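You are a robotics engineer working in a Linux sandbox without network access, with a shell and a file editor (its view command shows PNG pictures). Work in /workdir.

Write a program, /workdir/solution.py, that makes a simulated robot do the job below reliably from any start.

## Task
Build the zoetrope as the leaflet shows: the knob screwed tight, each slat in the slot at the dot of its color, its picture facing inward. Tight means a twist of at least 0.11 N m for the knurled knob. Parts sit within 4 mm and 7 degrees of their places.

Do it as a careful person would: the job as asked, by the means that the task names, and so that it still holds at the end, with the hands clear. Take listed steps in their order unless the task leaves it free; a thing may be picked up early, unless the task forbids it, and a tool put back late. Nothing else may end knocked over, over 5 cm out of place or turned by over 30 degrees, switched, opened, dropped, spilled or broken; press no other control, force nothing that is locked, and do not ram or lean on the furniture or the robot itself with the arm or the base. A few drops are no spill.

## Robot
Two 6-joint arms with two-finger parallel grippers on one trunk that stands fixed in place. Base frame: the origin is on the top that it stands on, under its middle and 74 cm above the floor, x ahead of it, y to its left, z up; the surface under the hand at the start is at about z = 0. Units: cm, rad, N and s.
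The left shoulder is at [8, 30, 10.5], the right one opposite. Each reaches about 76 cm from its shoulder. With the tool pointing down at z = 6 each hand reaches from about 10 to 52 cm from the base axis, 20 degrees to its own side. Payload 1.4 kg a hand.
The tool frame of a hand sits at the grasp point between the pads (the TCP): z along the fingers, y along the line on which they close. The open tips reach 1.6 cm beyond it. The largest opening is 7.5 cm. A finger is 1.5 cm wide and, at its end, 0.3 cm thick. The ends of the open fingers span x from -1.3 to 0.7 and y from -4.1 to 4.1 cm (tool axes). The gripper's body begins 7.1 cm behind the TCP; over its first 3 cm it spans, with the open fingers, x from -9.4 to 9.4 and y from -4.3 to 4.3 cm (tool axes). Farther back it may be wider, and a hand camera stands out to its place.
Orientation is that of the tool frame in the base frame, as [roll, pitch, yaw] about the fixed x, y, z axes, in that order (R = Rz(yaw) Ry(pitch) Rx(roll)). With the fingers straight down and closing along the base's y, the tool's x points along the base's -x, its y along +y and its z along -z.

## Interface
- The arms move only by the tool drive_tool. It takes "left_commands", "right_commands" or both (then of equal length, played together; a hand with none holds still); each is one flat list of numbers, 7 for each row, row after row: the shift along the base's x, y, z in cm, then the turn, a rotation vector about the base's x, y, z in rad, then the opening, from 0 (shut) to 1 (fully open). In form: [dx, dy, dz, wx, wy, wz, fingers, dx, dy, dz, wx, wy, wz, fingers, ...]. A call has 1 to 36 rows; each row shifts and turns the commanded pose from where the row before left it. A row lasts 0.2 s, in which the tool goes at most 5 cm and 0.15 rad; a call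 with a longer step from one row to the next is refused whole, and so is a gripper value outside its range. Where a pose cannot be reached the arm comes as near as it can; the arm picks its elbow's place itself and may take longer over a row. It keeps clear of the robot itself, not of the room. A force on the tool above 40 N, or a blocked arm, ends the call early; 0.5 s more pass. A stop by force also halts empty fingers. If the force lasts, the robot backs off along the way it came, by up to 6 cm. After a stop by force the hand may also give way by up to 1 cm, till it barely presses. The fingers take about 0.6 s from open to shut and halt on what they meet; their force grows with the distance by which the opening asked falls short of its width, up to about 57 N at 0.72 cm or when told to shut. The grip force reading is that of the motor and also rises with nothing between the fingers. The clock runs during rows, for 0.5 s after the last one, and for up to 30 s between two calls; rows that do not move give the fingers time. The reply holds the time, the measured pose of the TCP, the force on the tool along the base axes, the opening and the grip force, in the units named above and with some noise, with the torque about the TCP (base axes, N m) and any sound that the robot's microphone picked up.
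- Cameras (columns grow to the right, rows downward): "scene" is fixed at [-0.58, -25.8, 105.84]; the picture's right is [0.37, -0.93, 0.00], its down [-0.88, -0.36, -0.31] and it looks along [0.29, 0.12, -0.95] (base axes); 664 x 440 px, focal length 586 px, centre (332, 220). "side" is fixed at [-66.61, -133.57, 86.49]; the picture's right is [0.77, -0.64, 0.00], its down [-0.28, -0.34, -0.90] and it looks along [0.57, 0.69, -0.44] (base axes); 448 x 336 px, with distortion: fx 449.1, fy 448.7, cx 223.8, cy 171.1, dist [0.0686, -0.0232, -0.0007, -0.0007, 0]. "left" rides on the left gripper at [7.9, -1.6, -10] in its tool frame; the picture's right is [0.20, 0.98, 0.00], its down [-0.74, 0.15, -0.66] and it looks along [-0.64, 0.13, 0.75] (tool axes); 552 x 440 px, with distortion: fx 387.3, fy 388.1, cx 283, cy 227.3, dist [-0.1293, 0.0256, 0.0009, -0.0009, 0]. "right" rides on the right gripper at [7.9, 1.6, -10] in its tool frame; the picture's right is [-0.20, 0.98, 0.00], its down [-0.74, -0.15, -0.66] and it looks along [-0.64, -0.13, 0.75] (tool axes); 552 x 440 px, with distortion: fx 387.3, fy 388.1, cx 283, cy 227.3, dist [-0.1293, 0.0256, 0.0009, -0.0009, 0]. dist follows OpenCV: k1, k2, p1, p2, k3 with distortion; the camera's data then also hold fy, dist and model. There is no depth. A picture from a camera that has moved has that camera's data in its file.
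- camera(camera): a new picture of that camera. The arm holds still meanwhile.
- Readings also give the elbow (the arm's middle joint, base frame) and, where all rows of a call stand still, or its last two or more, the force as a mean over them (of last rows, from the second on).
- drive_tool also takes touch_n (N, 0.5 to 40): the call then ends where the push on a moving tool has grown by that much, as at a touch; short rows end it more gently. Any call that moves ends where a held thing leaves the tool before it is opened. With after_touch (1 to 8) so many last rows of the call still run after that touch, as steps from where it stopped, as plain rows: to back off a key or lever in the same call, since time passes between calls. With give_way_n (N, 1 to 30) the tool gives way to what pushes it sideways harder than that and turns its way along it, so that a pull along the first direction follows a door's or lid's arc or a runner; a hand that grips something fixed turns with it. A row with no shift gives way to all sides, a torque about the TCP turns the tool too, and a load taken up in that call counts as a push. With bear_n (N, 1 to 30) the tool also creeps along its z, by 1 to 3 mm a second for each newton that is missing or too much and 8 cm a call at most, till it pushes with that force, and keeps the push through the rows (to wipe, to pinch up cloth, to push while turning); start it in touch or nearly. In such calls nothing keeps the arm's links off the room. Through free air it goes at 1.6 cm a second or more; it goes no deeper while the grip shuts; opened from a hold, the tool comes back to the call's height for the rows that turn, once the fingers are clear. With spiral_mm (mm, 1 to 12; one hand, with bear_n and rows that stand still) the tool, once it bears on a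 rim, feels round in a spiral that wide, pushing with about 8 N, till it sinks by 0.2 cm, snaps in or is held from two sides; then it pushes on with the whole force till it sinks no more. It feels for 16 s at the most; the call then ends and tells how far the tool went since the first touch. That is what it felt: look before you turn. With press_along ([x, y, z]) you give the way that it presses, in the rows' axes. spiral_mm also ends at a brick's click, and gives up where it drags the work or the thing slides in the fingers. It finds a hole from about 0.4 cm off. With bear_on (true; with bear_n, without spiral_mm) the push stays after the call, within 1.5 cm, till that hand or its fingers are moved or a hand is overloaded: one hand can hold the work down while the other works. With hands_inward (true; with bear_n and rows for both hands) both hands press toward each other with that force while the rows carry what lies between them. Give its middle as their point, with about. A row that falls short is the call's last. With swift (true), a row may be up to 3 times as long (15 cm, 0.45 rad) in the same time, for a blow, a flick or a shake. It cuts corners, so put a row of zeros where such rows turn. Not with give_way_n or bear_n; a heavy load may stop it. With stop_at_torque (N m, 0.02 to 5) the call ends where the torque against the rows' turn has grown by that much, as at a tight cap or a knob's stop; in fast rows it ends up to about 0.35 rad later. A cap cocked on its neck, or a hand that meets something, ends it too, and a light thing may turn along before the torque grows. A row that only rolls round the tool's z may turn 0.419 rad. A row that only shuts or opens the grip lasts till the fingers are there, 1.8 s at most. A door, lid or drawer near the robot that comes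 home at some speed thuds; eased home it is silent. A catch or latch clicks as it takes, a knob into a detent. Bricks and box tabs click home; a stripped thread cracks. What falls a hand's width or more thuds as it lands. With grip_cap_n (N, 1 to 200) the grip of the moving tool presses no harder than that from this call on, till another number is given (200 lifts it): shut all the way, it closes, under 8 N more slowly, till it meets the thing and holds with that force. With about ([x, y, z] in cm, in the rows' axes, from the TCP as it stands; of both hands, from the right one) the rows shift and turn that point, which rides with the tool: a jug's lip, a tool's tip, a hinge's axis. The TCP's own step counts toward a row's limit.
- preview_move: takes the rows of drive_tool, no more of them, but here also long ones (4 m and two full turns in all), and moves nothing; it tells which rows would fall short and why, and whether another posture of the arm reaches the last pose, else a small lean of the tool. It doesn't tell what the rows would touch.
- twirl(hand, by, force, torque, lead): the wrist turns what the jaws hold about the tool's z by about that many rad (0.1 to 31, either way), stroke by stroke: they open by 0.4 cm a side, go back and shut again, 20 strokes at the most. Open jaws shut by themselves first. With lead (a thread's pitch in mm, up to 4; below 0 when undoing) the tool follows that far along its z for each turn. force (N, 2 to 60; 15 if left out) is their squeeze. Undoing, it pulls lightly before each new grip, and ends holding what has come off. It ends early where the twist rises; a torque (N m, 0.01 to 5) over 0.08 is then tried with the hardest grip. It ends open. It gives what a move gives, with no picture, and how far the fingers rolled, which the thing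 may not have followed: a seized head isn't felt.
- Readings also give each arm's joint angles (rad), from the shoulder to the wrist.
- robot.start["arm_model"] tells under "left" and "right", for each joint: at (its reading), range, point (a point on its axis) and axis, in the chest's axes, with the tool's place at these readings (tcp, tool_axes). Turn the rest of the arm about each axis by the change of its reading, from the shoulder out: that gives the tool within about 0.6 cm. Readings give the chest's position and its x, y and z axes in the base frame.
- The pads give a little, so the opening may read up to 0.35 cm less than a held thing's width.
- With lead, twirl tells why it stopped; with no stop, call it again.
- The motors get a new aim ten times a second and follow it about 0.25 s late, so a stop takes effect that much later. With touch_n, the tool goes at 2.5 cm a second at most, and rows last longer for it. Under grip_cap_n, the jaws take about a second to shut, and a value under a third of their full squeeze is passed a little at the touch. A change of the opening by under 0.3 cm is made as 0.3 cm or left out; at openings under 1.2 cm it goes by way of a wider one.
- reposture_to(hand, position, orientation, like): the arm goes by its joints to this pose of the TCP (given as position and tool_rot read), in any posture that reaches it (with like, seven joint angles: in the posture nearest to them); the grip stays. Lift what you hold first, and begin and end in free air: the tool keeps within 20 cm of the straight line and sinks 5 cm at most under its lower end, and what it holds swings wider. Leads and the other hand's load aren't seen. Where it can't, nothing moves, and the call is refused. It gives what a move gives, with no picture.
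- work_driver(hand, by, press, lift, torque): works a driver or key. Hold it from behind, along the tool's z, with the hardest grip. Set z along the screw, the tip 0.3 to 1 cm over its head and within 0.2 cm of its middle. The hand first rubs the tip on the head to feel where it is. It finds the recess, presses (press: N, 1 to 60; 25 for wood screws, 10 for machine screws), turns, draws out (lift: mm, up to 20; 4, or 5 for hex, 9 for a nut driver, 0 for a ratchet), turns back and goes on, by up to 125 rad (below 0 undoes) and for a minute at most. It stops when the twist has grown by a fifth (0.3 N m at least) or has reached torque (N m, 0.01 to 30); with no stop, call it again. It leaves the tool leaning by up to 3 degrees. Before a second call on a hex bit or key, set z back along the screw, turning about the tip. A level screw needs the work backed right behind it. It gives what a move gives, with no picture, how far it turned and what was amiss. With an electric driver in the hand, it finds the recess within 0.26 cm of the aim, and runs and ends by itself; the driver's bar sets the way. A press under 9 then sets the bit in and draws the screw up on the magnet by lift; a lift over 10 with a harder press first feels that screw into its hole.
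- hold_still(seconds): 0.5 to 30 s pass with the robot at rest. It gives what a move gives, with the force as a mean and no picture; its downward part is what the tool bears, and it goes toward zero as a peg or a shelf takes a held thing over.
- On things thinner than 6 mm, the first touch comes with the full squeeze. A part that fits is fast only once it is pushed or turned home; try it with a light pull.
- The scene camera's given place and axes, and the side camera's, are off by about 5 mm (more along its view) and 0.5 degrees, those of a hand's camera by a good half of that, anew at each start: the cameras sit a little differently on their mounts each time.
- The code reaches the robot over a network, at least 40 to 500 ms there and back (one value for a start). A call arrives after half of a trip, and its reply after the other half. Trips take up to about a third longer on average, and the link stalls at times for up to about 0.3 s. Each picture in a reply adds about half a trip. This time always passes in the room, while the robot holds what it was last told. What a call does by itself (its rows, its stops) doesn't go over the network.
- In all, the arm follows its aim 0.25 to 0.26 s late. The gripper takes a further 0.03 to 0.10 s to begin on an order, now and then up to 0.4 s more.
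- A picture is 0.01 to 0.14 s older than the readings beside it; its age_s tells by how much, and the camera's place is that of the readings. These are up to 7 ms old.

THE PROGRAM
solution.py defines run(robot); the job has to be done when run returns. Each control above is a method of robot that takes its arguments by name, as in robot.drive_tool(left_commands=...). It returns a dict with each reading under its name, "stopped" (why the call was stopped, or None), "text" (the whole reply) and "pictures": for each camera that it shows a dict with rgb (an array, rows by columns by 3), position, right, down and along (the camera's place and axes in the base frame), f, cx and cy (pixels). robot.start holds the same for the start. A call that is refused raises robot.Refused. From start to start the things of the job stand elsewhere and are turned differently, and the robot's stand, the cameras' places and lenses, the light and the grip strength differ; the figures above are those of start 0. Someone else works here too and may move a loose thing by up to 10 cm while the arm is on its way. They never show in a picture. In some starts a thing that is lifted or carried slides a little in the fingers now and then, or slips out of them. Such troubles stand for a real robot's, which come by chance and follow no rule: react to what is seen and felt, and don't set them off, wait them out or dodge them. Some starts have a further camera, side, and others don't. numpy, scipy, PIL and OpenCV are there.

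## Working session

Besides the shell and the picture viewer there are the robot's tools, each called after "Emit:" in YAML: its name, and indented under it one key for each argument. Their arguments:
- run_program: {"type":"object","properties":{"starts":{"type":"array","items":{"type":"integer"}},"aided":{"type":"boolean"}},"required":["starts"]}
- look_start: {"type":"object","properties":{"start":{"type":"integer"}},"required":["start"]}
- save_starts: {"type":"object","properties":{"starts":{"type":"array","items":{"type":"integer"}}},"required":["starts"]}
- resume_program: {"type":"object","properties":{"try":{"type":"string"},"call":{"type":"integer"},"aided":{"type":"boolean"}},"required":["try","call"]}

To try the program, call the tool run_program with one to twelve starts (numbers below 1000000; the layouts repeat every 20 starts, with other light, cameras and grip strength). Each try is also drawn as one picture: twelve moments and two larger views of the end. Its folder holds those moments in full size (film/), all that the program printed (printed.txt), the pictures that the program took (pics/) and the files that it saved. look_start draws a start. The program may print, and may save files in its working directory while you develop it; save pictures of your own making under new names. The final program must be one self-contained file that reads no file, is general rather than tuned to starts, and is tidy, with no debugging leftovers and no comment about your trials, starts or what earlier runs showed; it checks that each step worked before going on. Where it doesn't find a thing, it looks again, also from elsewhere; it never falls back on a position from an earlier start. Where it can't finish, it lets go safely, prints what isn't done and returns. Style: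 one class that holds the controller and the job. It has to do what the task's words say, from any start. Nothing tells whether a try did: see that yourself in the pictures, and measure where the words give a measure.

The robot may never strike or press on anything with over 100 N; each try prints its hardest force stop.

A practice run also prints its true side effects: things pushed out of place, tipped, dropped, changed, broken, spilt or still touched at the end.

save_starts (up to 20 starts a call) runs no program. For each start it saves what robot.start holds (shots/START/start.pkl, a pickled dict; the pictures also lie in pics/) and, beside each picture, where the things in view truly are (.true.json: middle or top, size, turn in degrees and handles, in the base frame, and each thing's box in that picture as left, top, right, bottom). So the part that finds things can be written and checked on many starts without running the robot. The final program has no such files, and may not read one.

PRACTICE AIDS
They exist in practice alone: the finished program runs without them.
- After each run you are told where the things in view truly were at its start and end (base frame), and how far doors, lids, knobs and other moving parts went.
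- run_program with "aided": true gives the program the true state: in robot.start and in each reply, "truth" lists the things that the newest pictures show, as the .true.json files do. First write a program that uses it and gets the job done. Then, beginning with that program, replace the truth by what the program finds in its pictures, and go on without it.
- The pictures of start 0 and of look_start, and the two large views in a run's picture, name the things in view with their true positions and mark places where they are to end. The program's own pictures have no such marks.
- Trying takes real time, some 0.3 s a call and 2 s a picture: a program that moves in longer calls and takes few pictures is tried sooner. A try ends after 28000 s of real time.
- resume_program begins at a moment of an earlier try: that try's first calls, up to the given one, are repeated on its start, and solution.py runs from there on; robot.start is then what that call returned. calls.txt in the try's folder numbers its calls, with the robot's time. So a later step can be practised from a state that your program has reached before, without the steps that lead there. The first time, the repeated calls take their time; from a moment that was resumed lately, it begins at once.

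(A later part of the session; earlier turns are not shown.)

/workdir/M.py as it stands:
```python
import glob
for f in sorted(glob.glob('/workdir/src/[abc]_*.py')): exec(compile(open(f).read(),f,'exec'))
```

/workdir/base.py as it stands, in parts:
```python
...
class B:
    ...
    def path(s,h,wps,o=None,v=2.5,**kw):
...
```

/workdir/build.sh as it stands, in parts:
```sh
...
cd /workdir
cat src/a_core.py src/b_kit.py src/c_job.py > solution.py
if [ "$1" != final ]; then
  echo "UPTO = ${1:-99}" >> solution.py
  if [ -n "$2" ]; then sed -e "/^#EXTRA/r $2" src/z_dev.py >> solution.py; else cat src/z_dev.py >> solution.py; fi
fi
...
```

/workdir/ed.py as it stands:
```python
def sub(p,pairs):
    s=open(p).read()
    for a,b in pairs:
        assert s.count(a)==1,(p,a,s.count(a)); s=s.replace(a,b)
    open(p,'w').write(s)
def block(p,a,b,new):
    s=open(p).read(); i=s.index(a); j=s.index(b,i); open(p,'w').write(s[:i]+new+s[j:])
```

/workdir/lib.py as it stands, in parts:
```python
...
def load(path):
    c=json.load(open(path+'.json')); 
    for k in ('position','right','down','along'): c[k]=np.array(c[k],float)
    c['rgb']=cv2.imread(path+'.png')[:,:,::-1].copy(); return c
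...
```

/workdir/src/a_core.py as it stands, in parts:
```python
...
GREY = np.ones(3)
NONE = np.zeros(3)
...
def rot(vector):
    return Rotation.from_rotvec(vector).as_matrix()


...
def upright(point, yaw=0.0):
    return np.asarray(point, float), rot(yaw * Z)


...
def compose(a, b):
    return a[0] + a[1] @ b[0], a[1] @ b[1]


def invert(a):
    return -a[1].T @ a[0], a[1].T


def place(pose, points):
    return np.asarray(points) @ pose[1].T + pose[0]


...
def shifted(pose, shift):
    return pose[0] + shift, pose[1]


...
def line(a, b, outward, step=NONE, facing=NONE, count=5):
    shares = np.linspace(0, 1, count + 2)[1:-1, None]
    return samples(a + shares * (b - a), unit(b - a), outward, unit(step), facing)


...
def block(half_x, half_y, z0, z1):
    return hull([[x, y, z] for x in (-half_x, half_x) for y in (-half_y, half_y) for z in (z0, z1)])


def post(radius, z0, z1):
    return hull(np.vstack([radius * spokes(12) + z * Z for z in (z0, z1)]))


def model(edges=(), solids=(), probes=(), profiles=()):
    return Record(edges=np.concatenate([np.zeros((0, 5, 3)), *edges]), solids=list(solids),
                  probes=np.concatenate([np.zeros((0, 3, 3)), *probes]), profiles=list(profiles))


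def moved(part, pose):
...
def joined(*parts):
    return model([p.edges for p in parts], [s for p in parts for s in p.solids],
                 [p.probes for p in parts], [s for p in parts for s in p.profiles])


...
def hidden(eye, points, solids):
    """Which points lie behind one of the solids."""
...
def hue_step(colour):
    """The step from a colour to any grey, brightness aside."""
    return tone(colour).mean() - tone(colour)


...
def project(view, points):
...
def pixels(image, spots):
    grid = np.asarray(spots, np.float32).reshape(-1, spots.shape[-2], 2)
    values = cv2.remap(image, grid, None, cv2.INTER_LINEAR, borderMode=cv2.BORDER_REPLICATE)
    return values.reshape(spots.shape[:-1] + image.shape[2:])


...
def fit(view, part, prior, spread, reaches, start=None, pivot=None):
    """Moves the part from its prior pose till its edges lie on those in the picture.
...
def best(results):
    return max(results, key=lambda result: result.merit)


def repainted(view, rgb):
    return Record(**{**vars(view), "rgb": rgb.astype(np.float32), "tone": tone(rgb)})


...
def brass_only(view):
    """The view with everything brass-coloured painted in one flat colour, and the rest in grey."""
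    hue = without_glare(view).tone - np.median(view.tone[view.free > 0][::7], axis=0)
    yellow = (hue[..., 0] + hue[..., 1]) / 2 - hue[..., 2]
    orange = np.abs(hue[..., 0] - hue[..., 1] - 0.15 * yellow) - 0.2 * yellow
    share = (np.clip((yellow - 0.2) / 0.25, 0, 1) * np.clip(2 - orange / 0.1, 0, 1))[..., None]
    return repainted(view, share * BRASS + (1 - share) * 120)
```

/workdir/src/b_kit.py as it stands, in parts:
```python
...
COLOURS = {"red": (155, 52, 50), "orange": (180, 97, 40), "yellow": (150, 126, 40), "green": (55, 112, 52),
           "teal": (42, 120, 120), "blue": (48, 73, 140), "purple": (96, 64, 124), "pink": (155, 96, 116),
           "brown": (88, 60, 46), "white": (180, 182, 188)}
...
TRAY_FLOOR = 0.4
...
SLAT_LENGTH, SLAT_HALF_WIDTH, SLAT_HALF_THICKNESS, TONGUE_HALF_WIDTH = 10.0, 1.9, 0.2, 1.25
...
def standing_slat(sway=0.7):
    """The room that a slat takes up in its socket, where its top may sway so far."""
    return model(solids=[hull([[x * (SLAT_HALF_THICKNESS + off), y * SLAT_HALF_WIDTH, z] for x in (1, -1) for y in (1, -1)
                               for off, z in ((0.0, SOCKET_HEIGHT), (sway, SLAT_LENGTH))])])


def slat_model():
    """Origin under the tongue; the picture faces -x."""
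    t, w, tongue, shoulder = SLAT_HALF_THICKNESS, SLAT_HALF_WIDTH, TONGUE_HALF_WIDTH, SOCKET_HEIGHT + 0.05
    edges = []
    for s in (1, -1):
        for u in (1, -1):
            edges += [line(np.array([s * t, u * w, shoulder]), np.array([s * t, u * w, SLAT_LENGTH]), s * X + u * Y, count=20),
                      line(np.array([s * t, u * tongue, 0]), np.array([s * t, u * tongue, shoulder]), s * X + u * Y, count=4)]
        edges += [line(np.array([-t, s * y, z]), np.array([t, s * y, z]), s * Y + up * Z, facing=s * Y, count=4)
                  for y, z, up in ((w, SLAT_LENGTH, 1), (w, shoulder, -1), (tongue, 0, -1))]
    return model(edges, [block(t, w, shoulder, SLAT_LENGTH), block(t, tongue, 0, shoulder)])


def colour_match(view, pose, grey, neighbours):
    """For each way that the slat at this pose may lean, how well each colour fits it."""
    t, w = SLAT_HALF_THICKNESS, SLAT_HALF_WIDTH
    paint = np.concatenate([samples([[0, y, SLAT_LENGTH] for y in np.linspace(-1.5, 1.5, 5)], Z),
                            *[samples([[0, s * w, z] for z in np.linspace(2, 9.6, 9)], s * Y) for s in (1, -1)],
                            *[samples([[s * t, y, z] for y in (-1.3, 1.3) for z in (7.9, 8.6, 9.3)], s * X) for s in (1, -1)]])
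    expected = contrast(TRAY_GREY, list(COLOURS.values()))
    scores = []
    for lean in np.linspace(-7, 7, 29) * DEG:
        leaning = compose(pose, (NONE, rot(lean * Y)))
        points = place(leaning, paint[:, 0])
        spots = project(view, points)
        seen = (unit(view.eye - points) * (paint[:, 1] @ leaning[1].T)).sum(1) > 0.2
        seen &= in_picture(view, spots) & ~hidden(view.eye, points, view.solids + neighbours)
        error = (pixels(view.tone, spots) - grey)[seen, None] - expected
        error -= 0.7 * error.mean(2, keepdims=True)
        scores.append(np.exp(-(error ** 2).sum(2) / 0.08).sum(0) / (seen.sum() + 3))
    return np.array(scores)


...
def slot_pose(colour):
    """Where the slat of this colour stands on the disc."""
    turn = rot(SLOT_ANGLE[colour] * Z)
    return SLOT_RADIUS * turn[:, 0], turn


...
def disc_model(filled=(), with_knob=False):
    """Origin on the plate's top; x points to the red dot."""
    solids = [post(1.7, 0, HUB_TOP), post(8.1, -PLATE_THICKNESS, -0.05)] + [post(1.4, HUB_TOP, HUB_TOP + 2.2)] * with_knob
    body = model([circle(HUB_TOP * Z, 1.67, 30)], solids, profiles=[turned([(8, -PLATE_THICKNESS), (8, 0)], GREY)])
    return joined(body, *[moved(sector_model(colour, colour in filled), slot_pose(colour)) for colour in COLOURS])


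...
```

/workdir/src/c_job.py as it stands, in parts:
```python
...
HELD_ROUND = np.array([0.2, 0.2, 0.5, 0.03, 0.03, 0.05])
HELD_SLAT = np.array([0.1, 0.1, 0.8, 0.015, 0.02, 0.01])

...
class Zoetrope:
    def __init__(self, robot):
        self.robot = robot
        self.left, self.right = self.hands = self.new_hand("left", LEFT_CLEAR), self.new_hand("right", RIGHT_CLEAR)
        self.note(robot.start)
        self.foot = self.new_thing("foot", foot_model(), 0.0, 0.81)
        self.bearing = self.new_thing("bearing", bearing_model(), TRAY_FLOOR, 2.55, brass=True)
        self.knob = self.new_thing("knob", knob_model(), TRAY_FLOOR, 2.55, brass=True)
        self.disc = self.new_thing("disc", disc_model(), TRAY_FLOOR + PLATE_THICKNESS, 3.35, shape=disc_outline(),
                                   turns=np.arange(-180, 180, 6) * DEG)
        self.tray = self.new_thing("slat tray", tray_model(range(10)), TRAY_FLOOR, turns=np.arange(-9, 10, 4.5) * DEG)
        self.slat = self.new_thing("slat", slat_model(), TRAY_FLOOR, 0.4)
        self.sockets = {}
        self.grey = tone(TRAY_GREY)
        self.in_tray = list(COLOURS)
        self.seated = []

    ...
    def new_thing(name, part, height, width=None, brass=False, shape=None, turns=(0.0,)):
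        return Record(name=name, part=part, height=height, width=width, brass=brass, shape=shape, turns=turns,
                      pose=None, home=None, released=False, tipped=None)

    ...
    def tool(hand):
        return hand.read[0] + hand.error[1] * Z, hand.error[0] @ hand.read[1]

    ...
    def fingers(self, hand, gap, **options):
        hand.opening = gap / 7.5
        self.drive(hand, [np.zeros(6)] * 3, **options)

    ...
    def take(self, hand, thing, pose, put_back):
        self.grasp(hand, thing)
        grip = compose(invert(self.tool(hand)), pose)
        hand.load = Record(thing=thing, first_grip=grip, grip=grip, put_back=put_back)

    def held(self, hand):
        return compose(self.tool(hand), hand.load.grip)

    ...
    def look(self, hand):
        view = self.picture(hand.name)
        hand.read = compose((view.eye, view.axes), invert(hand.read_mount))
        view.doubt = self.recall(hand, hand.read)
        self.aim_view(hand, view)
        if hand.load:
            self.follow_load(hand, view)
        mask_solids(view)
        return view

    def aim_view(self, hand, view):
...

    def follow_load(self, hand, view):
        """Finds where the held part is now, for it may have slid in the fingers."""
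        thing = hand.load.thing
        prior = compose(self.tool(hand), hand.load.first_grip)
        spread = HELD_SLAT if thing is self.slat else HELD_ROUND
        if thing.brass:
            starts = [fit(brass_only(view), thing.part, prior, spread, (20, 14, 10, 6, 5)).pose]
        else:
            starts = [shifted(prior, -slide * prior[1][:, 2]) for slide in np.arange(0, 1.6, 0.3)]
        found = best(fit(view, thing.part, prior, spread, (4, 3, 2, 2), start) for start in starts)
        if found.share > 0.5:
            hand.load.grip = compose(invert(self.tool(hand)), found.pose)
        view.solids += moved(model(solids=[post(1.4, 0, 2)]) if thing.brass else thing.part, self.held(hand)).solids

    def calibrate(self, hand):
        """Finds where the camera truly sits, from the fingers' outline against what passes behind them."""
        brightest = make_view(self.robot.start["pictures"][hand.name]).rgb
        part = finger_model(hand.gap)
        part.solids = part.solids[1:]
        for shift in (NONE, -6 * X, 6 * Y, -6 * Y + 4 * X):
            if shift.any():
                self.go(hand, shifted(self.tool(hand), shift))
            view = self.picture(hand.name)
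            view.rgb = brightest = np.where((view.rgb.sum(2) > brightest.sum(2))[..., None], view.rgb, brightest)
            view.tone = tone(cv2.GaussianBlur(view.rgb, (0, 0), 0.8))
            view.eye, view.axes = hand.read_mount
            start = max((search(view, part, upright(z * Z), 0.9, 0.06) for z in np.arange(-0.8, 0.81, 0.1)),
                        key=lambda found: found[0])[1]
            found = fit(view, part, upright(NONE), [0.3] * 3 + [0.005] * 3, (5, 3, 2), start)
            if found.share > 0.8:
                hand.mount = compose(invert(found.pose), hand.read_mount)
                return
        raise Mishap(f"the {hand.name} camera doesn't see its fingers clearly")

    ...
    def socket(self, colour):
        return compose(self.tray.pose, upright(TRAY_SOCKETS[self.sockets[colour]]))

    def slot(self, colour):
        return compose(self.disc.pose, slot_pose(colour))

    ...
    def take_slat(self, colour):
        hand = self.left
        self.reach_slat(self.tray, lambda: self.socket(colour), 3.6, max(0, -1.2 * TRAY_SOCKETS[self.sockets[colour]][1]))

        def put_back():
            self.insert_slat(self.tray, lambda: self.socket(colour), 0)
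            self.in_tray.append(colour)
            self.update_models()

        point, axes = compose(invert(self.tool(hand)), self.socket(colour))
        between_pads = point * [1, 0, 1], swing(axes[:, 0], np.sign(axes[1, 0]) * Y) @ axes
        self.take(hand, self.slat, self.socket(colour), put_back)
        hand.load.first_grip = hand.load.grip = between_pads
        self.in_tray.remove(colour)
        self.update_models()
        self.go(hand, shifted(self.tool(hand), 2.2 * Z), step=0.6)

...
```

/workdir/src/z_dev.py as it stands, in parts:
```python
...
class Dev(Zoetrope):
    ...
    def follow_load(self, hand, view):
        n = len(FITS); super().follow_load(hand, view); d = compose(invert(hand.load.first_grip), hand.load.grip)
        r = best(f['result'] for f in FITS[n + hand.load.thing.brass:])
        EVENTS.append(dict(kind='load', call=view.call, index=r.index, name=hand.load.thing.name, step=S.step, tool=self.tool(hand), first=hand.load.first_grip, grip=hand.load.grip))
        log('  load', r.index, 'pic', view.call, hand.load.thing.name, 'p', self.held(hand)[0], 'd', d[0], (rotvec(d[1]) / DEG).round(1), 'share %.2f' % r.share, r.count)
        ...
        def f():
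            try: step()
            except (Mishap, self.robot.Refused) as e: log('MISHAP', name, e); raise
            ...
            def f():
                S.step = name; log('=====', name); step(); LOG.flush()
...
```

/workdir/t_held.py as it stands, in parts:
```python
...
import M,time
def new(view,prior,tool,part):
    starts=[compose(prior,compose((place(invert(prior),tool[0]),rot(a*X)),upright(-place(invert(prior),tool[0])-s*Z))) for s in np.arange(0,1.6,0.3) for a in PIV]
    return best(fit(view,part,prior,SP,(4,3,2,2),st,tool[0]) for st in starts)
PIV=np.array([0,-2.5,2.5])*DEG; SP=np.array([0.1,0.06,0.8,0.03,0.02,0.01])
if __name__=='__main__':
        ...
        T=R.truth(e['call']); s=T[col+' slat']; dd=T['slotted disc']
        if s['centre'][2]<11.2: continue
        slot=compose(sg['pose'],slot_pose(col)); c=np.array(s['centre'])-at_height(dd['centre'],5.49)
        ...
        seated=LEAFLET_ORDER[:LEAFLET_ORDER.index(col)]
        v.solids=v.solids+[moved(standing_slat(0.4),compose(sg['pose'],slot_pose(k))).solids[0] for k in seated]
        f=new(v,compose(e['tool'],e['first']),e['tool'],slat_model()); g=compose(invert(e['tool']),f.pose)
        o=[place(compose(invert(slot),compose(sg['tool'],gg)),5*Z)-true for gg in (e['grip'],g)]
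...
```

View /workdir/v/a.png

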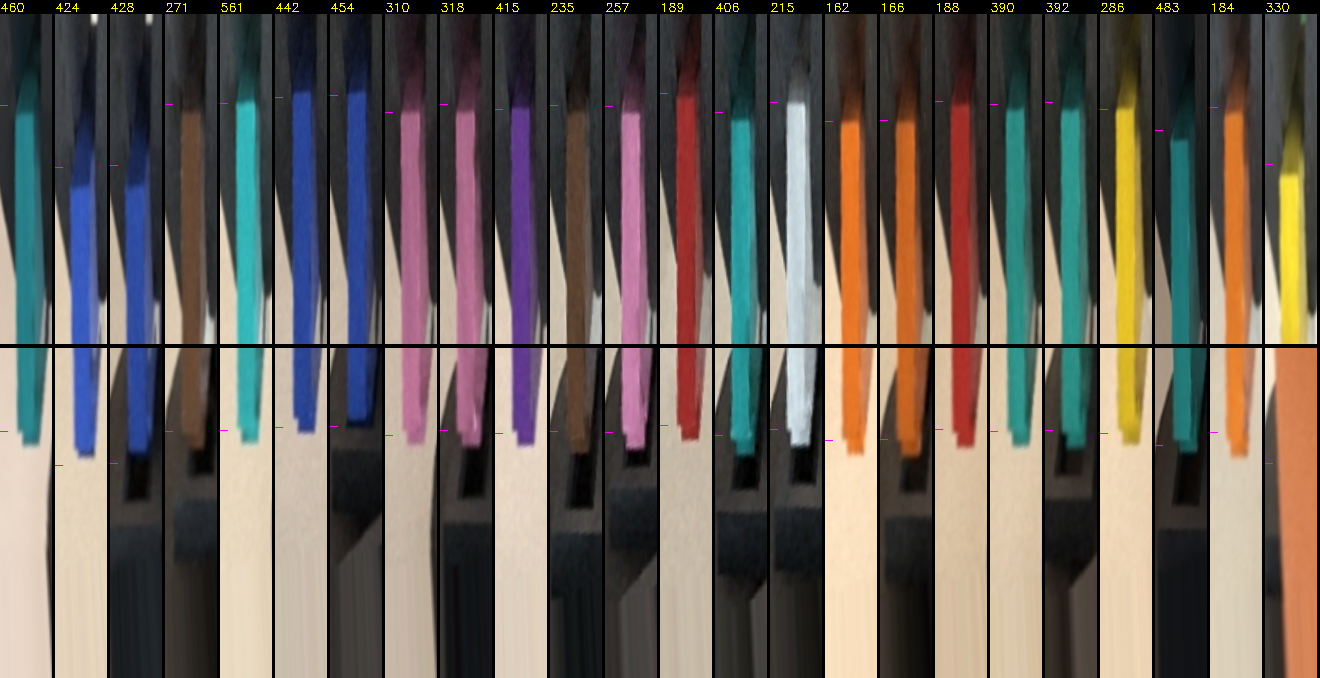

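```bash
cd /workdir && cat > /tmp/e4.py <<'EOF'
import sys; sys.path.insert(0,'/workdir')
from ed import *
sub('src/b_kit.py',[('''        edges += [line(np.array([-t, s * y, z]), np.array([t, s * y, z]), s * Y + up * Z, facing=s * Y, count=4)
                  for y, z, up in ((w, SLAT_LENGTH, 1), (w, shoulder, -1), (tongue, 0, -1))]
''','''        edges += [line(np.array([-t, s * y, z]), np.array([t, s * y, z]), s * Y + up * Z, step, s * Y, 10)
                  for y, z, up, step in ((w, SLAT_LENGTH, 1, -GREY), (tongue, 0, -1, NONE))]
''')])
EOF
python3 /tmp/e4.py; python3 t_held.py 021 | cut -c1-150 | grep -v start150 | head -40; python3 - <<'EOF'
import pickle,numpy as np
rows=pickle.load(open('/tmp/held.pkl','rb'))
for k in sorted({r[0] for r in rows}):
    A=np.array([r[4] for r in rows if r[0]==k]);B=np.array([r[5] for r in rows if r[0]==k]); P=np.array([r[7] for r in rows if r[0]==k])
    print(k,A.mean(0).round(2),A.std(0).round(2),B.mean(0).round(2),B.std(0).round(2),'piv',P.mean().round(1),P.std().round(1))
EOF
```

```text
370 old [0.04 0.12 0.09] [0.05 0.11 0.09] new [0.04 0.1  0.08] [0.05 0.11 0.06]
021_start108 green 482 2610 old [-0.13  0.01] new [-0.12  0.03] d [-0.02  0.07] piv -0.1 tilt 1 sh 0.96 dbt 0.029
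021_start171 brown 288 1447 old [ 0.13 -0.15] new [0.09 0.1 ] d [-0.07  0.02] piv -0.5 tilt 1 sh 0.82 dbt 0.004
021_start171 pink 310 1588 old [ 0.02 -0.15] new [0.01 0.12] d [-0.1  -0.01] piv -0.6 tilt 1 sh 0.90 dbt 0.004
021_start171 pink 312 1607 old [-0.09 -0.19] new [-0.1   0.08] d [-0.08 -0.02] piv -0.5 tilt 1 sh 0.89 dbt 0.004
021_start171 purple 415 2198 old [ 0.07 -0.14] new [0.05 0.13] d [-0.07  0.02] piv -0.5 tilt 1 sh 0.83 dbt 0.005
021_start171 purple 421 2255 old [ 0.06 -0.23] new [0.07 0.1 ] d [-0.05  0.02] piv -0.3 tilt 1 sh 0.88 dbt 0.005
021_start171 blue 442 2376 old [ 0.16 -0.08] new [ 0.08 -0.07] d [-0.29 -0.05] piv -1.9 tilt 1 sh 0.73 dbt 0.005
021_start171 blue 444 2395 old [ 0.16 -0.03] new [ 0.02 -0.21] d [-0.37 -0.15] piv -2.4 tilt 1 sh 0.78 dbt 0.005
021_start171 blue 446 2414 old [ 0.12 -0.11] new [0.36 0.01] d [0.46 0.03] piv 3.1 tilt 0 sh 0.87 dbt 0.005
021_start171 blue 450 2452 old [ 0.18 -0.12] new [0.31 0.04] d [0.23 0.1 ] piv 1.6 tilt 1 sh 0.82 dbt 0.006
021_start171 blue 452 2471 old [ 0.15 -0.09] new [0.38 0.  ] d [0.46 0.04] piv 3.1 tilt 1 sh 0.78 dbt 0.005
021_start171 blue 454 2490 old [0.17 0.05] new [-0.01 -0.26] d [-0.48 -0.22] piv -3.1 tilt 0 sh 0.84 dbt 0.005
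021_start171 teal 481 2656 old [0.24 0.13] new [0.14 0.11] d [-0.25  0.01] piv -1.6 tilt 0 sh 0.76 dbt 0.005
021_start171 teal 483 2675 old [0.16 0.04] new [-0.04 -0.27] d [-0.46 -0.27] piv -2.9 tilt 0 sh 0.82 dbt 0.004
021_start171 teal 485 2694 old [0.12 0.08] new [0.02 0.02] d [-0.27 -0.05] piv -1.7 tilt 0 sh 0.86 dbt 0.005
021_start171 teal 489 2732 old [ 0.12 -0.01] new [ 0.25 -0.03] d [ 0.24 -0.01] piv 1.7 tilt 1 sh 0.95 dbt 0.005
021_start171 teal 494 2770 old [0.2 0.1] new [ 0.01 -0.18] d [-0.41 -0.25] piv -2.6 tilt 1 sh 0.80 dbt 0.005
021_start171 green 519 2936 old [0.02 0.03] new [-0.18 -0.22] d [-0.4  -0.23] piv -2.5 tilt 1 sh 0.77 dbt 0.005
021_start171 green 525 2994 old [ 0.08 -0.24] new [0.08 0.04] d [-0.03  0.04] piv -0.2 tilt 0 sh 0.87 dbt 0.029
021_start234 brown 233 1072 old [ 0.01 -0.22] new [-0.02  0.05] d [-0.01 -0.04] piv -0.1 tilt 1 sh 0.81 dbt 0.004
021_start234 brown 235 1091 old [-0.01 -0.24] new [-0.04  0.03] d [-0.   -0.04] piv -0.1 tilt 0 sh 0.86 dbt 0.004
021_start234 pink 257 1238 old [ 0.05 -0.29] new [0.04 0.04] d [-0.09 -0.03] piv -0.5 tilt 1 sh 0.96 dbt 0.004
021_start255 orange 162 594 old [0.3  0.22] new [0.17 0.17] d [-0.26 -0.06] piv -1.7 tilt 1 sh 0.81 dbt 0.005
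021_start255 orange 168 652 old [0.16 0.12] new [ 0.36 -0.01] d [ 0.43 -0.25] piv 2.8 tilt 0 sh 0.88 dbt 0.005
021_start255 orange 172 690 old [0.22 0.14] new [0.36 0.03] d [ 0.32 -0.22] piv 2.1 tilt 1 sh 0.86 dbt 0.005
021_start255 brown 236 1123 old [0.21 0.11] new [ 0.38 -0.02] d [ 0.35 -0.04] piv 2.3 tilt 1 sh 0.84 dbt 0.004
021_start43 purple 418 2160 old [0.14 0.38] new [0.05 0.1 ] d [-0.21 -0.31] piv -1.3 tilt 1 sh 0.88 dbt 0.004
021_start43 blue 449 2378 old [0.18 0.05] new [ 0.05 -0.02] d [-0.24 -0.03] piv -1.6 tilt 1 sh 0.75 dbt 0.006
021_start43 blue 451 2401 old [0.27 0.15] new [0.33 0.09] d [ 0.22 -0.03] piv 1.4 tilt 1 sh 0.83 dbt 0.005
021_start6 orange 190 722 old [0.12 0.11] new [ 0.26 -0.02] d [ 0.43 -0.16] piv 2.8 tilt 1 sh 0.86 dbt 0.005
021_start6 yellow 321 1543 old [0.24 0.49] new [0.08 0.11] d [-0.33 -0.61] piv -2.1 tilt 2 sh 0.87 dbt 0.004
021_start6 yellow 330 1619 old [0.16 0.39] new [ 0.15 -0.  ] d [-0.04 -0.69] piv -0.3 tilt 1 sh 0.96 dbt 0.029
021_start6 yellow 332 1639 old [0.23 0.37] new [ 0.22 -0.02] d [-0.04 -0.69] piv -0.2 tilt 1 sh 0.92 dbt 0.029
021_start108 [0.01 0.01 0.11] [0.05 0.06 0.05] [ 0.02 -0.02  0.1 ] [0.04 0.05 0.04] piv -0.4 0.2
021_start150 [0.04 0.3  0.09] [0.05 0.07 0.13] [0.04 0.25 0.07] [0.05 0.07 0.05] piv -0.7 0.9
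021_start171 [0.04 0.05 0.05] [0.05 0.08 0.1 ] [0.04 0.04 0.05] [0.05 0.11 0.09] piv -0.4 1.1
021_start234 [0.03 0.07 0.08] [0.05 0.06 0.1 ] [0.03 0.04 0.09] [0.05 0.05 0.04] piv -0.4 0.3
021_start255 [0.05 0.2  0.09] [0.04 0.05 0.05] [0.05 0.19 0.08] [0.04 0.07 0.05] piv -0.3 0.7
021_start43 [0.08 0.12 0.08] [0.04 0.05 0.07] [0.08 0.1  0.08] [0.05 0.05 0.04] piv -0.6 0.5
021_start6 [0.03 0.1  0.11] [0.05 0.07 0.1 ] [0.04 0.07 0.07] [0.05 0.07 0.06] piv -0.3 0.6
```

```bash
cd /workdir && cat > /tmp/e4.py <<'EOF'
import sys; sys.path.insert(0,'/workdir')
from ed import *
sub('src/b_kit.py',[('''def slat_model():''','''def slat_model(colour):'''),
('''(tongue, 0, -1, NONE))]''','''(tongue, 0, -1, hue_step(COLOURS[colour]) - 0.1))]''')])
sub('t_held.py',[("slat_model()","slat_model(col)"),
("""    starts=[compose(prior,compose((place(invert(prior),tool[0]),rot(a*X)),upright(-place(invert(prior),tool[0])-s*Z))) for s in np.arange(0,1.6,0.3) for a in PIV]
    return best(fit(view,part,prior,SP,(4,3,2,2),st,tool[0]) for st in starts)
""","""    st=best(fit(view,part,prior,SP,(10,8,6,5),shifted(prior,-s*prior[1][:,2]),tool[0]) for s in np.arange(0,1.7,0.4)).pose
    return fit(view,part,prior,SP,(4,3,2,2),st,tool[0])
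""")])
EOF
python3 /tmp/e4.py; cat > t_held2.py <<'EOF'
import pickle,numpy as np
np.set_printoptions(precision=2,suppress=True)
rows=pickle.load(open('/tmp/held.pkl','rb'))
for k in sorted({r[0] for r in rows}):
    rs=[r for r in rows if r[0]==k]
    A=np.array([r[4] for r in rs]);B=np.array([r[5] for r in rs]); P=np.array([r[7] for r in rs])
    print(k,A.mean(0),A.std(0),B.mean(0),B.std(0),'piv',P.mean().round(1),P.std().round(1))
    for r in rs:
        if np.abs(r[5]-np.median(B,0)).max()>0.2 or abs(r[7]-np.median(P))>1.2: print('    ',*r[1:4],'old',r[4][1:],'new',r[5][1:],'d',r[6][1:],'piv %.1f tilt %d sh %.2f dbt %.3f'%r[7:])
EOF
python3 t_held.py 021 | head -1; python3 t_held2.py
```

```text
370 old [0.04 0.12 0.09] [0.05 0.11 0.09] new [0.04 0.09 0.09] [0.05 0.11 0.05]
021_start108 [0.01 0.01 0.11] [0.05 0.06 0.05] [ 0.02 -0.02  0.11] [0.05 0.06 0.04] piv -0.5 0.3
021_start150 [0.04 0.3  0.09] [0.05 0.07 0.13] [0.04 0.25 0.08] [0.04 0.06 0.05] piv -0.8 0.9
     brown 263 1282 old [0.36 0.15] new [0.21 0.23] d [-0.38  0.09] piv -2.6 tilt 1 sh 0.77 dbt 0.005
     pink 287 1456 old [ 0.38 -0.03] new [0.26 0.16] d [-0.29 -0.19] piv -1.9 tilt 0 sh 0.78 dbt 0.004
     blue 424 2277 old [0.43 0.51] new [0.25 0.01] d [-0.42 -0.72] piv -2.6 tilt 2 sh 0.84 dbt 0.004
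     blue 426 2295 old [0.41 0.58] new [0.23 0.02] d [-0.42 -0.71] piv -2.6 tilt 2 sh 0.86 dbt 0.004
     blue 428 2317 old [ 0.39 -0.19] new [0.14 0.  ] d [-0.48 -0.69] piv -3.0 tilt 2 sh 0.78 dbt 0.004
     blue 430 2336 old [ 0.41 -0.05] new [0.18 0.09] d [-0.5  -0.69] piv -3.1 tilt 3 sh 0.82 dbt 0.004
     blue 432 2353 old [0.43 0.48] new [0.24 0.1 ] d [-0.41 -0.72] piv -2.5 tilt 2 sh 0.80 dbt 0.004
     blue 434 2374 old [ 0.29 -0.06] new [0.09 0.05] d [-0.49 -0.69] piv -3.1 tilt 3 sh 0.77 dbt 0.004
     blue 437 2391 old [0.44 0.37] new [ 0.25 -0.01] d [-0.39 -0.72] piv -2.4 tilt 2 sh 0.76 dbt 0.004
021_start171 [0.04 0.05 0.05] [0.05 0.08 0.1 ] [0.05 0.03 0.11] [0.05 0.08 0.05] piv -0.6 0.5
     blue 454 2490 old [0.17 0.05] new [0.09 0.22] d [-0.28  0.26] piv -1.8 tilt 0 sh 0.90 dbt 0.005
021_start234 [0.03 0.07 0.08] [0.05 0.06 0.1 ] [0.03 0.03 0.09] [0.05 0.06 0.05] piv -0.5 0.5
     brown 231 1052 old [0.06 0.11] new [-0.18  0.21] d [-0.47  0.12] piv -3.2 tilt 1 sh 0.78 dbt 0.005
021_start255 [0.05 0.2  0.09] [0.04 0.05 0.05] [0.05 0.18 0.08] [0.04 0.05 0.04] piv -0.5 0.5
     white 206 894 old [0.28 0.08] new [0.18 0.15] d [-0.29  0.1 ] piv -1.9 tilt 1 sh 0.91 dbt 0.005
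     white 208 913 old [0.21 0.06] new [0.11 0.15] d [-0.32  0.11] piv -2.1 tilt 1 sh 0.90 dbt 0.005
     brown 232 1085 old [0.28 0.1 ] new [0.19 0.13] d [-0.24  0.12] piv -1.6 tilt 0 sh 0.78 dbt 0.005
021_start43 [0.08 0.12 0.08] [0.04 0.05 0.07] [0.08 0.09 0.09] [0.05 0.05 0.04] piv -0.8 0.5
021_start6 [0.03 0.1  0.11] [0.05 0.07 0.1 ] [0.04 0.07 0.08] [0.05 0.09 0.06] piv -0.4 0.7
     brown 249 1104 old [0.05 0.11] new [-0.06  0.16] d [-0.29  0.17] piv -2.0 tilt 1 sh 0.81 dbt 0.005
     brown 251 1118 old [0.06 0.16] new [-0.06  0.19] d [-0.3   0.17] piv -2.0 tilt 1 sh 0.84 dbt 0.005
     yellow 321 1543 old [0.24 0.49] new [0.08 0.11] d [-0.33 -0.61] piv -2.1 tilt 2 sh 0.87 dbt 0.004
     yellow 332 1639 old [0.23 0.37] new [ 0.42 -0.12] d [ 0.38 -0.79] piv 2.3 tilt 1 sh 0.89 dbt 0.007
```

```bash
cd /workdir && cat > /tmp/e4.py <<'EOF'
import sys; sys.path.insert(0,'/workdir')
from ed import *
sub('src/b_kit.py',[('''def slat_model(colour):''','''def slat_model(step_at_ends=NONE):'''),
('''s * Y + up * Z, step, s * Y, 10)
                  for y, z, up, step in ((w, SLAT_LENGTH, 1, -GREY), (tongue, 0, -1, hue_step(COLOURS[colour]) - 0.1))]''','''s * Y + up * Z, step_at_ends, s * Y, 10)
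                  for y, z, up in ((w, SLAT_LENGTH, 1), (tongue, 0, -1))]''')])
s=open('src/a_core.py').read()
s+='''

def unlike(view, points):
    """The view in grey: the brighter, the more a pixel differs from the colour at these points."""
    own = np.median(pixels(view.tone, project(view, points)), axis=0)
    difference = np.linalg.norm(view.tone - own, axis=2, keepdims=True)
    return repainted(view, GREY * (80 + 100 * np.minimum(difference / 0.6, 1)))
'''
open('src/a_core.py','w').write(s)
p='src/c_job.py'
block(p,"    def follow_load(self, hand, view):","    def calibrate(self, hand):",'''    def follow_load(self, hand, view):
        """Finds where the held part is now, for it may have slid in the fingers."""
        thing, tool = hand.load.thing, self.tool(hand)
        prior = compose(tool, hand.load.rough_grip)
        if thing is self.slat:
            view = Record(**{**vars(view), "solids": view.solids + self.obstacles()})
            prior = self.slid_slat(view, prior)
            hand.load.rough_grip = compose(invert(tool), prior)
            found = fit(view, thing.part, prior, HELD_SLAT, (4, 3, 2, 2), pivot=view.pivot)
        else:
            starts = ([fit(brass_only(view), thing.part, prior, HELD_ROUND, (20, 14, 10, 6, 5)).pose] if thing.brass else
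                      [shifted(prior, -slide * prior[1][:, 2]) for slide in np.arange(0, 1.6, 0.3)])
            found = best(fit(view, thing.part, prior, HELD_ROUND, (4, 3, 2, 2), start) for start in starts)
        if found.share > 0.5:
            hand.load.grip = compose(invert(tool), found.pose)

    def obstacles(self):
        """What may hide a held slat."""
        neighbours = [moved(standing_slat(), self.slot(colour)) for colour in self.seated]
        return joined(*neighbours, *[moved(thing.part, thing.pose) for thing in (self.disc, self.tray)]).solids

    @staticmethod
    def slid_slat(view, before):
        """The held slat's pose, from the two ends of its narrow face."""
        face = place(before, [[0, SLAT_HALF_WIDTH, z] for z in np.linspace(4, 8.8, 13)])
        face = face[~hidden(view.eye, face, view.solids)]
        if not len(face):
            return before
        flat, ends = unlike(view, face), slat_model(GREY)
        return best(fit(flat, ends, before, SLAT_SLIDE, (10, 8, 6, 5), shifted(before, -slide * before[1][:, 2]), view.pivot)
                    for slide in np.arange(-0.4, 1.7, 0.4)).pose

''')
sub(p,[('''            self.follow_load(hand, view)
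''','''            self.follow_load(hand, view)
            thing = hand.load.thing
            view.solids += moved(model(solids=[post(1.4, 0, 2)]) if thing.brass else thing.part, self.held(hand)).solids
'''),
("first_grip=grip","rough_grip=grip"),("hand.load.first_grip = hand.load.grip","hand.load.rough_grip = hand.load.grip"),
("HELD_SLAT = np.array([0.1, 0.1, 0.8, 0.015, 0.02, 0.01])","HELD_SLAT = np.array([0.1, 0.03, 0.05, 0.01, 0.02, 0.01])\nSLAT_SLIDE = np.array([0.002, 0.002, 0.8, 0.03, 0.001, 0.001])")])
sub('src/z_dev.py',[("""        n = len(FITS); super().follow_load(hand, view); d = compose(invert(hand.load.first_grip), hand.load.grip)
        r = best(f['result'] for f in FITS[n + hand.load.thing.brass:])
""","""        vars(hand.load).setdefault('first_grip', hand.load.rough_grip)
        n = len(FITS); super().follow_load(hand, view); d = compose(invert(hand.load.first_grip), hand.load.grip)
        r = FITS[-1]['result'] if hand.load.thing is self.slat else best(f['result'] for f in FITS[n + hand.load.thing.brass:])
""")])
s=open('t_held.py').read()
i=s.index("def new("); j=s.index("PIV=")
s=s[:i]+'''def new(view,prior,tool,part):
    p=Zoetrope.slid_slat(view,prior); f=fit(view,part,p,HELD_SLAT,(4,3,2,2),pivot=view.pivot); f.rough=compose(invert(tool),p); return f
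'''+s[j:]
s=s.replace("standing_slat(0.4),compose(sg['pose'],slot_pose(k))).solids[0] for k in seated]","standing_slat(),compose(sg['pose'],slot_pose(k))).solids[0] for k in seated]+moved(disc_model(seated,True),sg['pose']).solids")
s=s.replace("f=new(v,compose(e['tool'],e['first']),e['tool'],slat_model(col));","f=new(v,compose(e['tool'],last.get(col,e['first'])),e['tool'],slat_model()); last[col]=f.rough;").replace("cnt={}","cnt={}; last={}").replace("if s['centre'][2]<11.2: continue","")
open('t_held.py','w').write(s)
EOF
python3 /tmp/e4.py; python3 t_held.py 021 | head -1; python3 t_held2.py
```

```text
417 old [0.03 0.12 0.08] [0.05 0.11 0.13] new [0.03 0.08 0.12] [0.05 0.11 0.06]
021_start108 [0.01 0.   0.11] [0.05 0.06 0.05] [ 0.01 -0.04  0.13] [0.05 0.06 0.05] piv -0.9 0.6
     purple 403 2080 old [0.11 0.05] new [-0.08  0.17] d [-0.28  0.22] piv -1.9 tilt 0 sh 0.74 dbt 0.003
     purple 405 2099 old [0.03 0.08] new [-0.05  0.15] d [-0.28  0.22] piv -2.0 tilt 1 sh 0.73 dbt 0.003
     purple 407 2118 old [0.09 0.15] new [0.   0.22] d [-0.28  0.23] piv -2.0 tilt 1 sh 0.76 dbt 0.003
021_start150 [0.03 0.29 0.1 ] [0.05 0.07 0.13] [0.03 0.24 0.11] [0.05 0.08 0.09] piv -1.0 0.8
     orange 194 804 old [0.26 0.03] new [0.1  0.15] d [-0.37 -0.22] piv -2.5 tilt 1 sh 0.77 dbt 0.003
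     blue 424 2277 old [0.43 0.51] new [ 0.41 -0.1 ] d [-0.05 -0.83] piv -0.3 tilt 2 sh 0.72 dbt 0.006
     blue 428 2317 old [ 0.39 -0.19] new [0.34 0.58] d [-0.08 -0.12] piv -0.6 tilt 2 sh 0.77 dbt 0.003
     blue 430 2336 old [ 0.41 -0.05] new [0.19 0.1 ] d [-0.49 -0.68] piv -3.2 tilt 3 sh 0.85 dbt 0.002
     blue 432 2353 old [0.43 0.48] new [0.21 0.13] d [-0.49 -0.68] piv -3.1 tilt 2 sh 0.77 dbt 0.003
     blue 434 2374 old [ 0.29 -0.06] new [0.08 0.07] d [-0.52 -0.68] piv -3.3 tilt 3 sh 0.77 dbt 0.009
     blue 437 2391 old [0.44 0.37] new [0.22 0.03] d [-0.48 -0.68] piv -3.1 tilt 2 sh 0.80 dbt 0.002
     teal 572 3464 old [0.34 0.2 ] new [0.28 0.31] d [-0.23  0.14] piv -1.6 tilt 1 sh 0.93 dbt 0.009
021_start171 [0.04 0.05 0.02] [0.05 0.08 0.18] [0.04 0.02 0.13] [0.05 0.08 0.05] piv -0.8 0.5
     blue 448 2433 old [ 0.22 -0.01] new [0.21 0.22] d [-0.09  0.2 ] piv -0.7 tilt 0 sh 0.83 dbt 0.003
     blue 454 2490 old [0.17 0.05] new [0.11 0.23] d [-0.27  0.27] piv -2.0 tilt 0 sh 0.91 dbt 0.003
     teal 485 2694 old [0.12 0.08] new [0.01 0.25] d [-0.32  0.18] piv -2.2 tilt 0 sh 0.90 dbt 0.003
     teal 487 2713 old [0.16 0.02] new [0.04 0.18] d [-0.32  0.18] piv -2.2 tilt 1 sh 0.85 dbt 0.003
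     teal 489 2732 old [ 0.12 -0.01] new [0.03 0.17] d [-0.32  0.18] piv -2.2 tilt 1 sh 0.94 dbt 0.003
021_start234 [0.02 0.06 0.09] [0.06 0.06 0.09] [0.02 0.02 0.13] [0.06 0.06 0.06] piv -0.9 0.5
     orange 168 631 old [0.04 0.1 ] new [-0.03  0.22] d [-0.27  0.18] piv -1.9 tilt 0 sh 0.85 dbt 0.003
     purple 360 1816 old [0.19 0.17] new [0.08 0.22] d [-0.32  0.15] piv -2.2 tilt 1 sh 0.79 dbt 0.003
     blue 383 1963 old [0.04 0.07] new [-0.06  0.13] d [-0.33  0.02] piv -2.3 tilt 1 sh 0.76 dbt 0.003
     blue 385 1982 old [0.07 0.06] new [-0.04  0.11] d [-0.31  0.01] piv -2.1 tilt 1 sh 0.79 dbt 0.003
     blue 387 2001 old [0.03 0.16] new [-0.04  0.26] d [-0.32  0.01] piv -2.2 tilt 0 sh 0.87 dbt 0.009
021_start255 [0.03 0.2  0.07] [0.04 0.05 0.17] [0.04 0.16 0.12] [0.05 0.07 0.05] piv -0.9 0.6
     white 206 894 old [0.28 0.08] new [0.18 0.15] d [-0.29  0.11] piv -2.0 tilt 1 sh 0.91 dbt 0.003
     white 208 913 old [0.21 0.06] new [0.12 0.15] d [-0.31  0.11] piv -2.1 tilt 1 sh 0.92 dbt 0.003
     blue 365 1855 old [0.1  0.06] new [-0.01  0.11] d [-0.3   0.04] piv -2.0 tilt 1 sh 0.80 dbt 0.003
     blue 367 1874 old [0.15 0.1 ] new [0.05 0.16] d [-0.3   0.03] piv -2.0 tilt 1 sh 0.77 dbt 0.003
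     blue 369 1893 old [0.15 0.13] new [0.04 0.18] d [-0.3   0.04] piv -2.0 tilt 0 sh 0.82 dbt 0.003
     blue 371 1912 old [0.15 0.09] new [0.03 0.14] d [-0.3   0.03] piv -2.0 tilt 0 sh 0.78 dbt 0.003
     blue 373 1931 old [0.1  0.08] new [0.04 0.21] d [-0.3   0.03] piv -2.0 tilt 0 sh 0.94 dbt 0.009
021_start43 [0.07 0.12 0.08] [0.05 0.05 0.07] [0.07 0.09 0.11] [0.05 0.05 0.05] piv -1.0 0.6
     blue 447 2358 old [0.16 0.03] new [0.03 0.15] d [-0.31  0.13] piv -2.1 tilt 0 sh 0.87 dbt 0.003
     blue 449 2378 old [0.18 0.05] new [0.03 0.14] d [-0.3   0.13] piv -2.1 tilt 1 sh 0.81 dbt 0.003
     blue 451 2401 old [0.27 0.15] new [0.12 0.26] d [-0.31  0.14] piv -2.1 tilt 1 sh 0.86 dbt 0.003
     teal 475 2544 old [0.   0.03] new [-0.04  0.13] d [-0.35 -0.23] piv -2.3 tilt 1 sh 0.93 dbt 0.003
     teal 477 2563 old [ 0.04 -0.02] new [-0.01  0.08] d [-0.35 -0.23] piv -2.3 tilt 0 sh 0.94 dbt 0.003
     teal 479 2582 old [ 0.11 -0.01] new [0.05 0.08] d [-0.35 -0.22] piv -2.3 tilt 0 sh 0.96 dbt 0.003
     teal 483 2620 old [0.02 0.  ] new [-0.03  0.1 ] d [-0.35 -0.23] piv -2.3 tilt 0 sh 0.96 dbt 0.003
021_start6 [0.02 0.1  0.11] [0.05 0.06 0.09] [0.02 0.03 0.12] [0.06 0.07 0.05] piv -1.0 0.8
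     white 230 990 old [0.12 0.13] new [-0.    0.19] d [-0.28  0.18] piv -2.0 tilt 1 sh 0.92 dbt 0.003
     pink 275 1283 old [0.27 0.18] new [0.25 0.17] d [-0.08 -0.01] piv -0.5 tilt 1 sh 0.86 dbt 0.003
     yellow 321 1543 old [0.24 0.49] new [0.08 0.12] d [-0.33 -0.6 ] piv -2.2 tilt 2 sh 0.87 dbt 0.002
     yellow 323 1564 old [ 0.15 -0.08] new [-0.02  0.04] d [-0.41 -0.58] piv -2.6 tilt 1 sh 1.00 dbt 0.009
     yellow 325 1580 old [ 0.13 -0.09] new [-0.03  0.04] d [-0.41 -0.57] piv -2.7 tilt 2 sh 1.00 dbt 0.009
     yellow 328 1601 old [ 0.19 -0.  ] new [0.01 0.09] d [-0.41 -0.58] piv -2.6 tilt 1 sh 1.00 dbt 0.009
     yellow 330 1619 old [0.16 0.39] new [-0.01  0.1 ] d [-0.4  -0.58] piv -2.6 tilt 1 sh 1.00 dbt 0.009
     yellow 332 1639 old [0.23 0.37] new [0.06 0.09] d [-0.41 -0.58] piv -2.6 tilt 1 sh 1.00 dbt 0.009
     blue 512 2942 old [-0.    0.04] new [-0.12  0.09] d [-0.33  0.08] piv -2.3 tilt 0 sh 0.82 dbt 0.003
     blue 514 2961 old [0.12 0.14] new [0.05 0.25] d [-0.32  0.08] piv -2.3 tilt 0 sh 0.83 dbt 0.009
```

```bash
cd /workdir && cat > /tmp/e4.py <<'EOF'
import sys; sys.path.insert(0,'/workdir')
from ed import *
sub('src/b_kit.py',[('''def slat_model(step_at_ends=NONE):''','''def slat_model(colour):'''),
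('''s * Y + up * Z, step_at_ends, s * Y, 10)
                  for y, z, up in ((w, SLAT_LENGTH, 1), (tongue, 0, -1))]''','''s * Y + up * Z, step, s * Y, 10)
                  for y, z, up, step in ((w, SLAT_LENGTH, 1, NONE), (tongue, 0, -1, hue_step(COLOURS[colour]) - 0.02))]'''),
('''def colour_match(view''','''def slat_slide(view, pose):
    """How far a held slat has slid down from this pose: its narrow face begins at the sharpest rise in brightness."""
    slides = np.arange(-0.6, 1.8, 0.025)
    points = place(pose, [[[x, SLAT_HALF_WIDTH, SLAT_LENGTH - slide] for x in (-0.1, 0, 0.1)] for slide in slides])
    seen = np.cumsum(hidden(view.eye, points[:, 1], view.solids) & (slides > 0)) == 0
    if slides[seen].max() < 0.3:
        return 0.0
    brightness = pixels(view.rgb, project(view, points[seen])).sum((1, 2))
    return slides[2 + np.argmax(brightness[4:] - brightness[:-4])]


def colour_match(view''')])
s=open('src/a_core.py').read()
s=s[:s.index('\n\ndef unlike(')]
open('src/a_core.py','w').write(s)
p='src/c_job.py'
block(p,"    def follow_load(self, hand, view):","    def calibrate(self, hand):",'''    def follow_load(self, hand, view):
        """Finds where the held part is now, for it may have slid in the fingers."""
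        load, tool = hand.load, self.tool(hand)
        found = (self.fit_slat if load.thing is self.slat else self.fit_round)(view, load, tool)
        if found.share > 0.5:
            load.grip = compose(invert(tool), found.pose)
        view.solids += moved(model(solids=[post(1.4, 0, 2)]) if load.thing.brass else load.thing.part, self.held(hand)).solids

    @staticmethod
    def fit_round(view, load, tool):
        part, prior = load.thing.part, compose(tool, load.rough_grip)
        if load.thing.brass:
            starts = [fit(brass_only(view), part, prior, HELD_ROUND, (20, 14, 10, 6, 5)).pose]
        else:
            starts = [shifted(prior, -slide * prior[1][:, 2]) for slide in np.arange(0, 1.6, 0.3)]
        return best(fit(view, part, prior, HELD_ROUND, (4, 3, 2, 2), start) for start in starts)

    def fit_slat(self, view, load, tool):
        """A slat that has slid may also have swung between the pads."""
        around = joined(*[moved(standing_slat(), self.slot(colour)) for colour in self.seated],
                        *[moved(thing.part, thing.pose) for thing in (self.disc, self.tray)])
        view = Record(**{**vars(view), "solids": view.solids + around.solids})
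        prior = compose(tool, load.rough_grip)
        slide = slat_slide(view, prior)
        prior = shifted(prior, -slide * prior[1][:, 2])
        load.slid += slide
        if load.slid > 0.2:
            prior = fit(view, load.thing.part, prior, SLAT_SWING, (10, 8, 6, 5), pivot=tool[0]).pose
        load.rough_grip = compose(invert(tool), prior)
        return fit(view, load.thing.part, prior, HELD_SLAT, (3, 2, 2), pivot=tool[0])

''')
sub(p,[('''            thing = hand.load.thing
            view.solids += moved(model(solids=[post(1.4, 0, 2)]) if thing.brass else thing.part, self.held(hand)).solids
''',''),
("HELD_SLAT = np.array([0.1, 0.03, 0.05, 0.01, 0.02, 0.01])\nSLAT_SLIDE = np.array([0.002, 0.002, 0.8, 0.03, 0.001, 0.001])","HELD_SLAT = np.array([0.1, 0.05, 0.05, 0.008, 0.02, 0.01])\nSLAT_SWING = np.array([0.002, 0.002, 0.002, 0.03, 0.001, 0.001])"),
("rough_grip=grip, grip=grip,","rough_grip=grip, grip=grip, slid=0.0,"),
('self.new_thing("slat", slat_model(), TRAY_FLOOR, 0.4)','self.new_thing("slat", None, TRAY_FLOOR, 0.4)'),
("        self.take(hand, self.slat, self.socket(colour), put_back)\n","        self.slat.part = slat_model(colour)\n        self.take(hand, self.slat, self.socket(colour), put_back)\n")])
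s=open('t_held.py').read()
i=s.index("def new("); j=s.index("PIV=")
s=s[:i]+s[j:]
i=s.index("        v.solids=v.solids+"); j=s.index("g=compose(invert(e['tool']),f.pose)")
s=s[:i]+"""        Zz=Zoetrope.__new__(Zoetrope); Zz.seated=seated; Zz.disc=Record(part=disc_model(seated,True),pose=sg['pose']); Zz.tray=Record(part=model(),pose=sg['pose'])
        L=last.setdefault(col,Record(thing=Record(part=slat_model(col)),rough_grip=e['first'],slid=0.))
        f=Zz.fit_slat(v,L,e['tool']); """+s[j:]
open('t_held.py','w').write(s)
EOF
python3 /tmp/e4.py; python3 t_held.py 021 | head -1; python3 t_held2.py
```

```text
417 old [0.03 0.12 0.08] [0.05 0.11 0.13] new [0.03 0.09 0.08] [0.05 0.11 0.05]
021_start108 [0.01 0.   0.11] [0.05 0.06 0.05] [ 0.01 -0.03  0.1 ] [0.05 0.06 0.04] piv -0.3 0.2
021_start150 [0.03 0.29 0.1 ] [0.05 0.07 0.13] [0.03 0.25 0.07] [0.05 0.06 0.06] piv -0.5 0.8
     orange 185 729 old [0.31 0.  ] new [0.22 0.07] d [-0.24 -0.27] piv -1.5 tilt 1 sh 0.90 dbt 0.003
     blue 426 2295 old [0.41 0.58] new [ 0.21 -0.09] d [-0.49 -0.81] piv -3.2 tilt 2 sh 0.77 dbt 0.004
     blue 428 2317 old [ 0.39 -0.19] new [ 0.14 -0.  ] d [-0.48 -0.7 ] piv -2.9 tilt 2 sh 0.78 dbt 0.003
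     blue 430 2336 old [ 0.41 -0.05] new [0.17 0.08] d [-0.49 -0.7 ] piv -3.0 tilt 3 sh 0.82 dbt 0.003
     blue 432 2353 old [0.43 0.48] new [0.24 0.09] d [-0.4  -0.72] piv -2.5 tilt 2 sh 0.80 dbt 0.003
     blue 434 2374 old [ 0.29 -0.06] new [0.16 0.01] d [-0.34 -0.74] piv -2.1 tilt 3 sh 0.74 dbt 0.008
     blue 437 2391 old [0.44 0.37] new [ 0.25 -0.01] d [-0.39 -0.72] piv -2.4 tilt 2 sh 0.77 dbt 0.003
021_start171 [0.04 0.05 0.02] [0.05 0.08 0.18] [0.04 0.04 0.09] [0.05 0.09 0.04] piv -0.2 0.2
     blue 454 2490 old [0.17 0.05] new [0.26 0.12] d [0.09 0.16] piv 0.5 tilt 0 sh 0.86 dbt 0.004
     teal 481 2656 old [0.24 0.13] new [0.25 0.16] d [0.01 0.06] piv 0.1 tilt 0 sh 0.77 dbt 0.006
021_start234 [0.02 0.06 0.09] [0.06 0.06 0.09] [0.02 0.03 0.09] [0.06 0.05 0.05] piv -0.3 0.3
021_start255 [0.03 0.2  0.07] [0.04 0.05 0.17] [0.04 0.18 0.08] [0.05 0.05 0.05] piv -0.3 0.2
021_start43 [0.07 0.12 0.08] [0.05 0.05 0.07] [0.07 0.1  0.08] [0.05 0.06 0.05] piv -0.5 0.4
021_start6 [0.02 0.1  0.11] [0.05 0.06 0.09] [0.03 0.05 0.08] [0.06 0.07 0.05] piv -0.4 0.7
     yellow 321 1543 old [0.24 0.49] new [0.08 0.12] d [-0.33 -0.61] piv -2.1 tilt 2 sh 0.87 dbt 0.003
     yellow 323 1564 old [ 0.15 -0.08] new [0.01 0.03] d [-0.36 -0.59] piv -2.3 tilt 1 sh 1.00 dbt 0.008
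     yellow 325 1580 old [ 0.13 -0.09] new [-0.01  0.02] d [-0.36 -0.59] piv -2.3 tilt 2 sh 1.00 dbt 0.008
     yellow 328 1601 old [ 0.19 -0.  ] new [0.03 0.07] d [-0.36 -0.59] piv -2.3 tilt 1 sh 1.00 dbt 0.008
     yellow 330 1619 old [0.16 0.39] new [0.01 0.08] d [-0.36 -0.6 ] piv -2.3 tilt 1 sh 1.00 dbt 0.008
     yellow 332 1639 old [0.23 0.37] new [0.08 0.06] d [-0.36 -0.6 ] piv -2.3 tilt 1 sh 1.00 dbt 0.008
```

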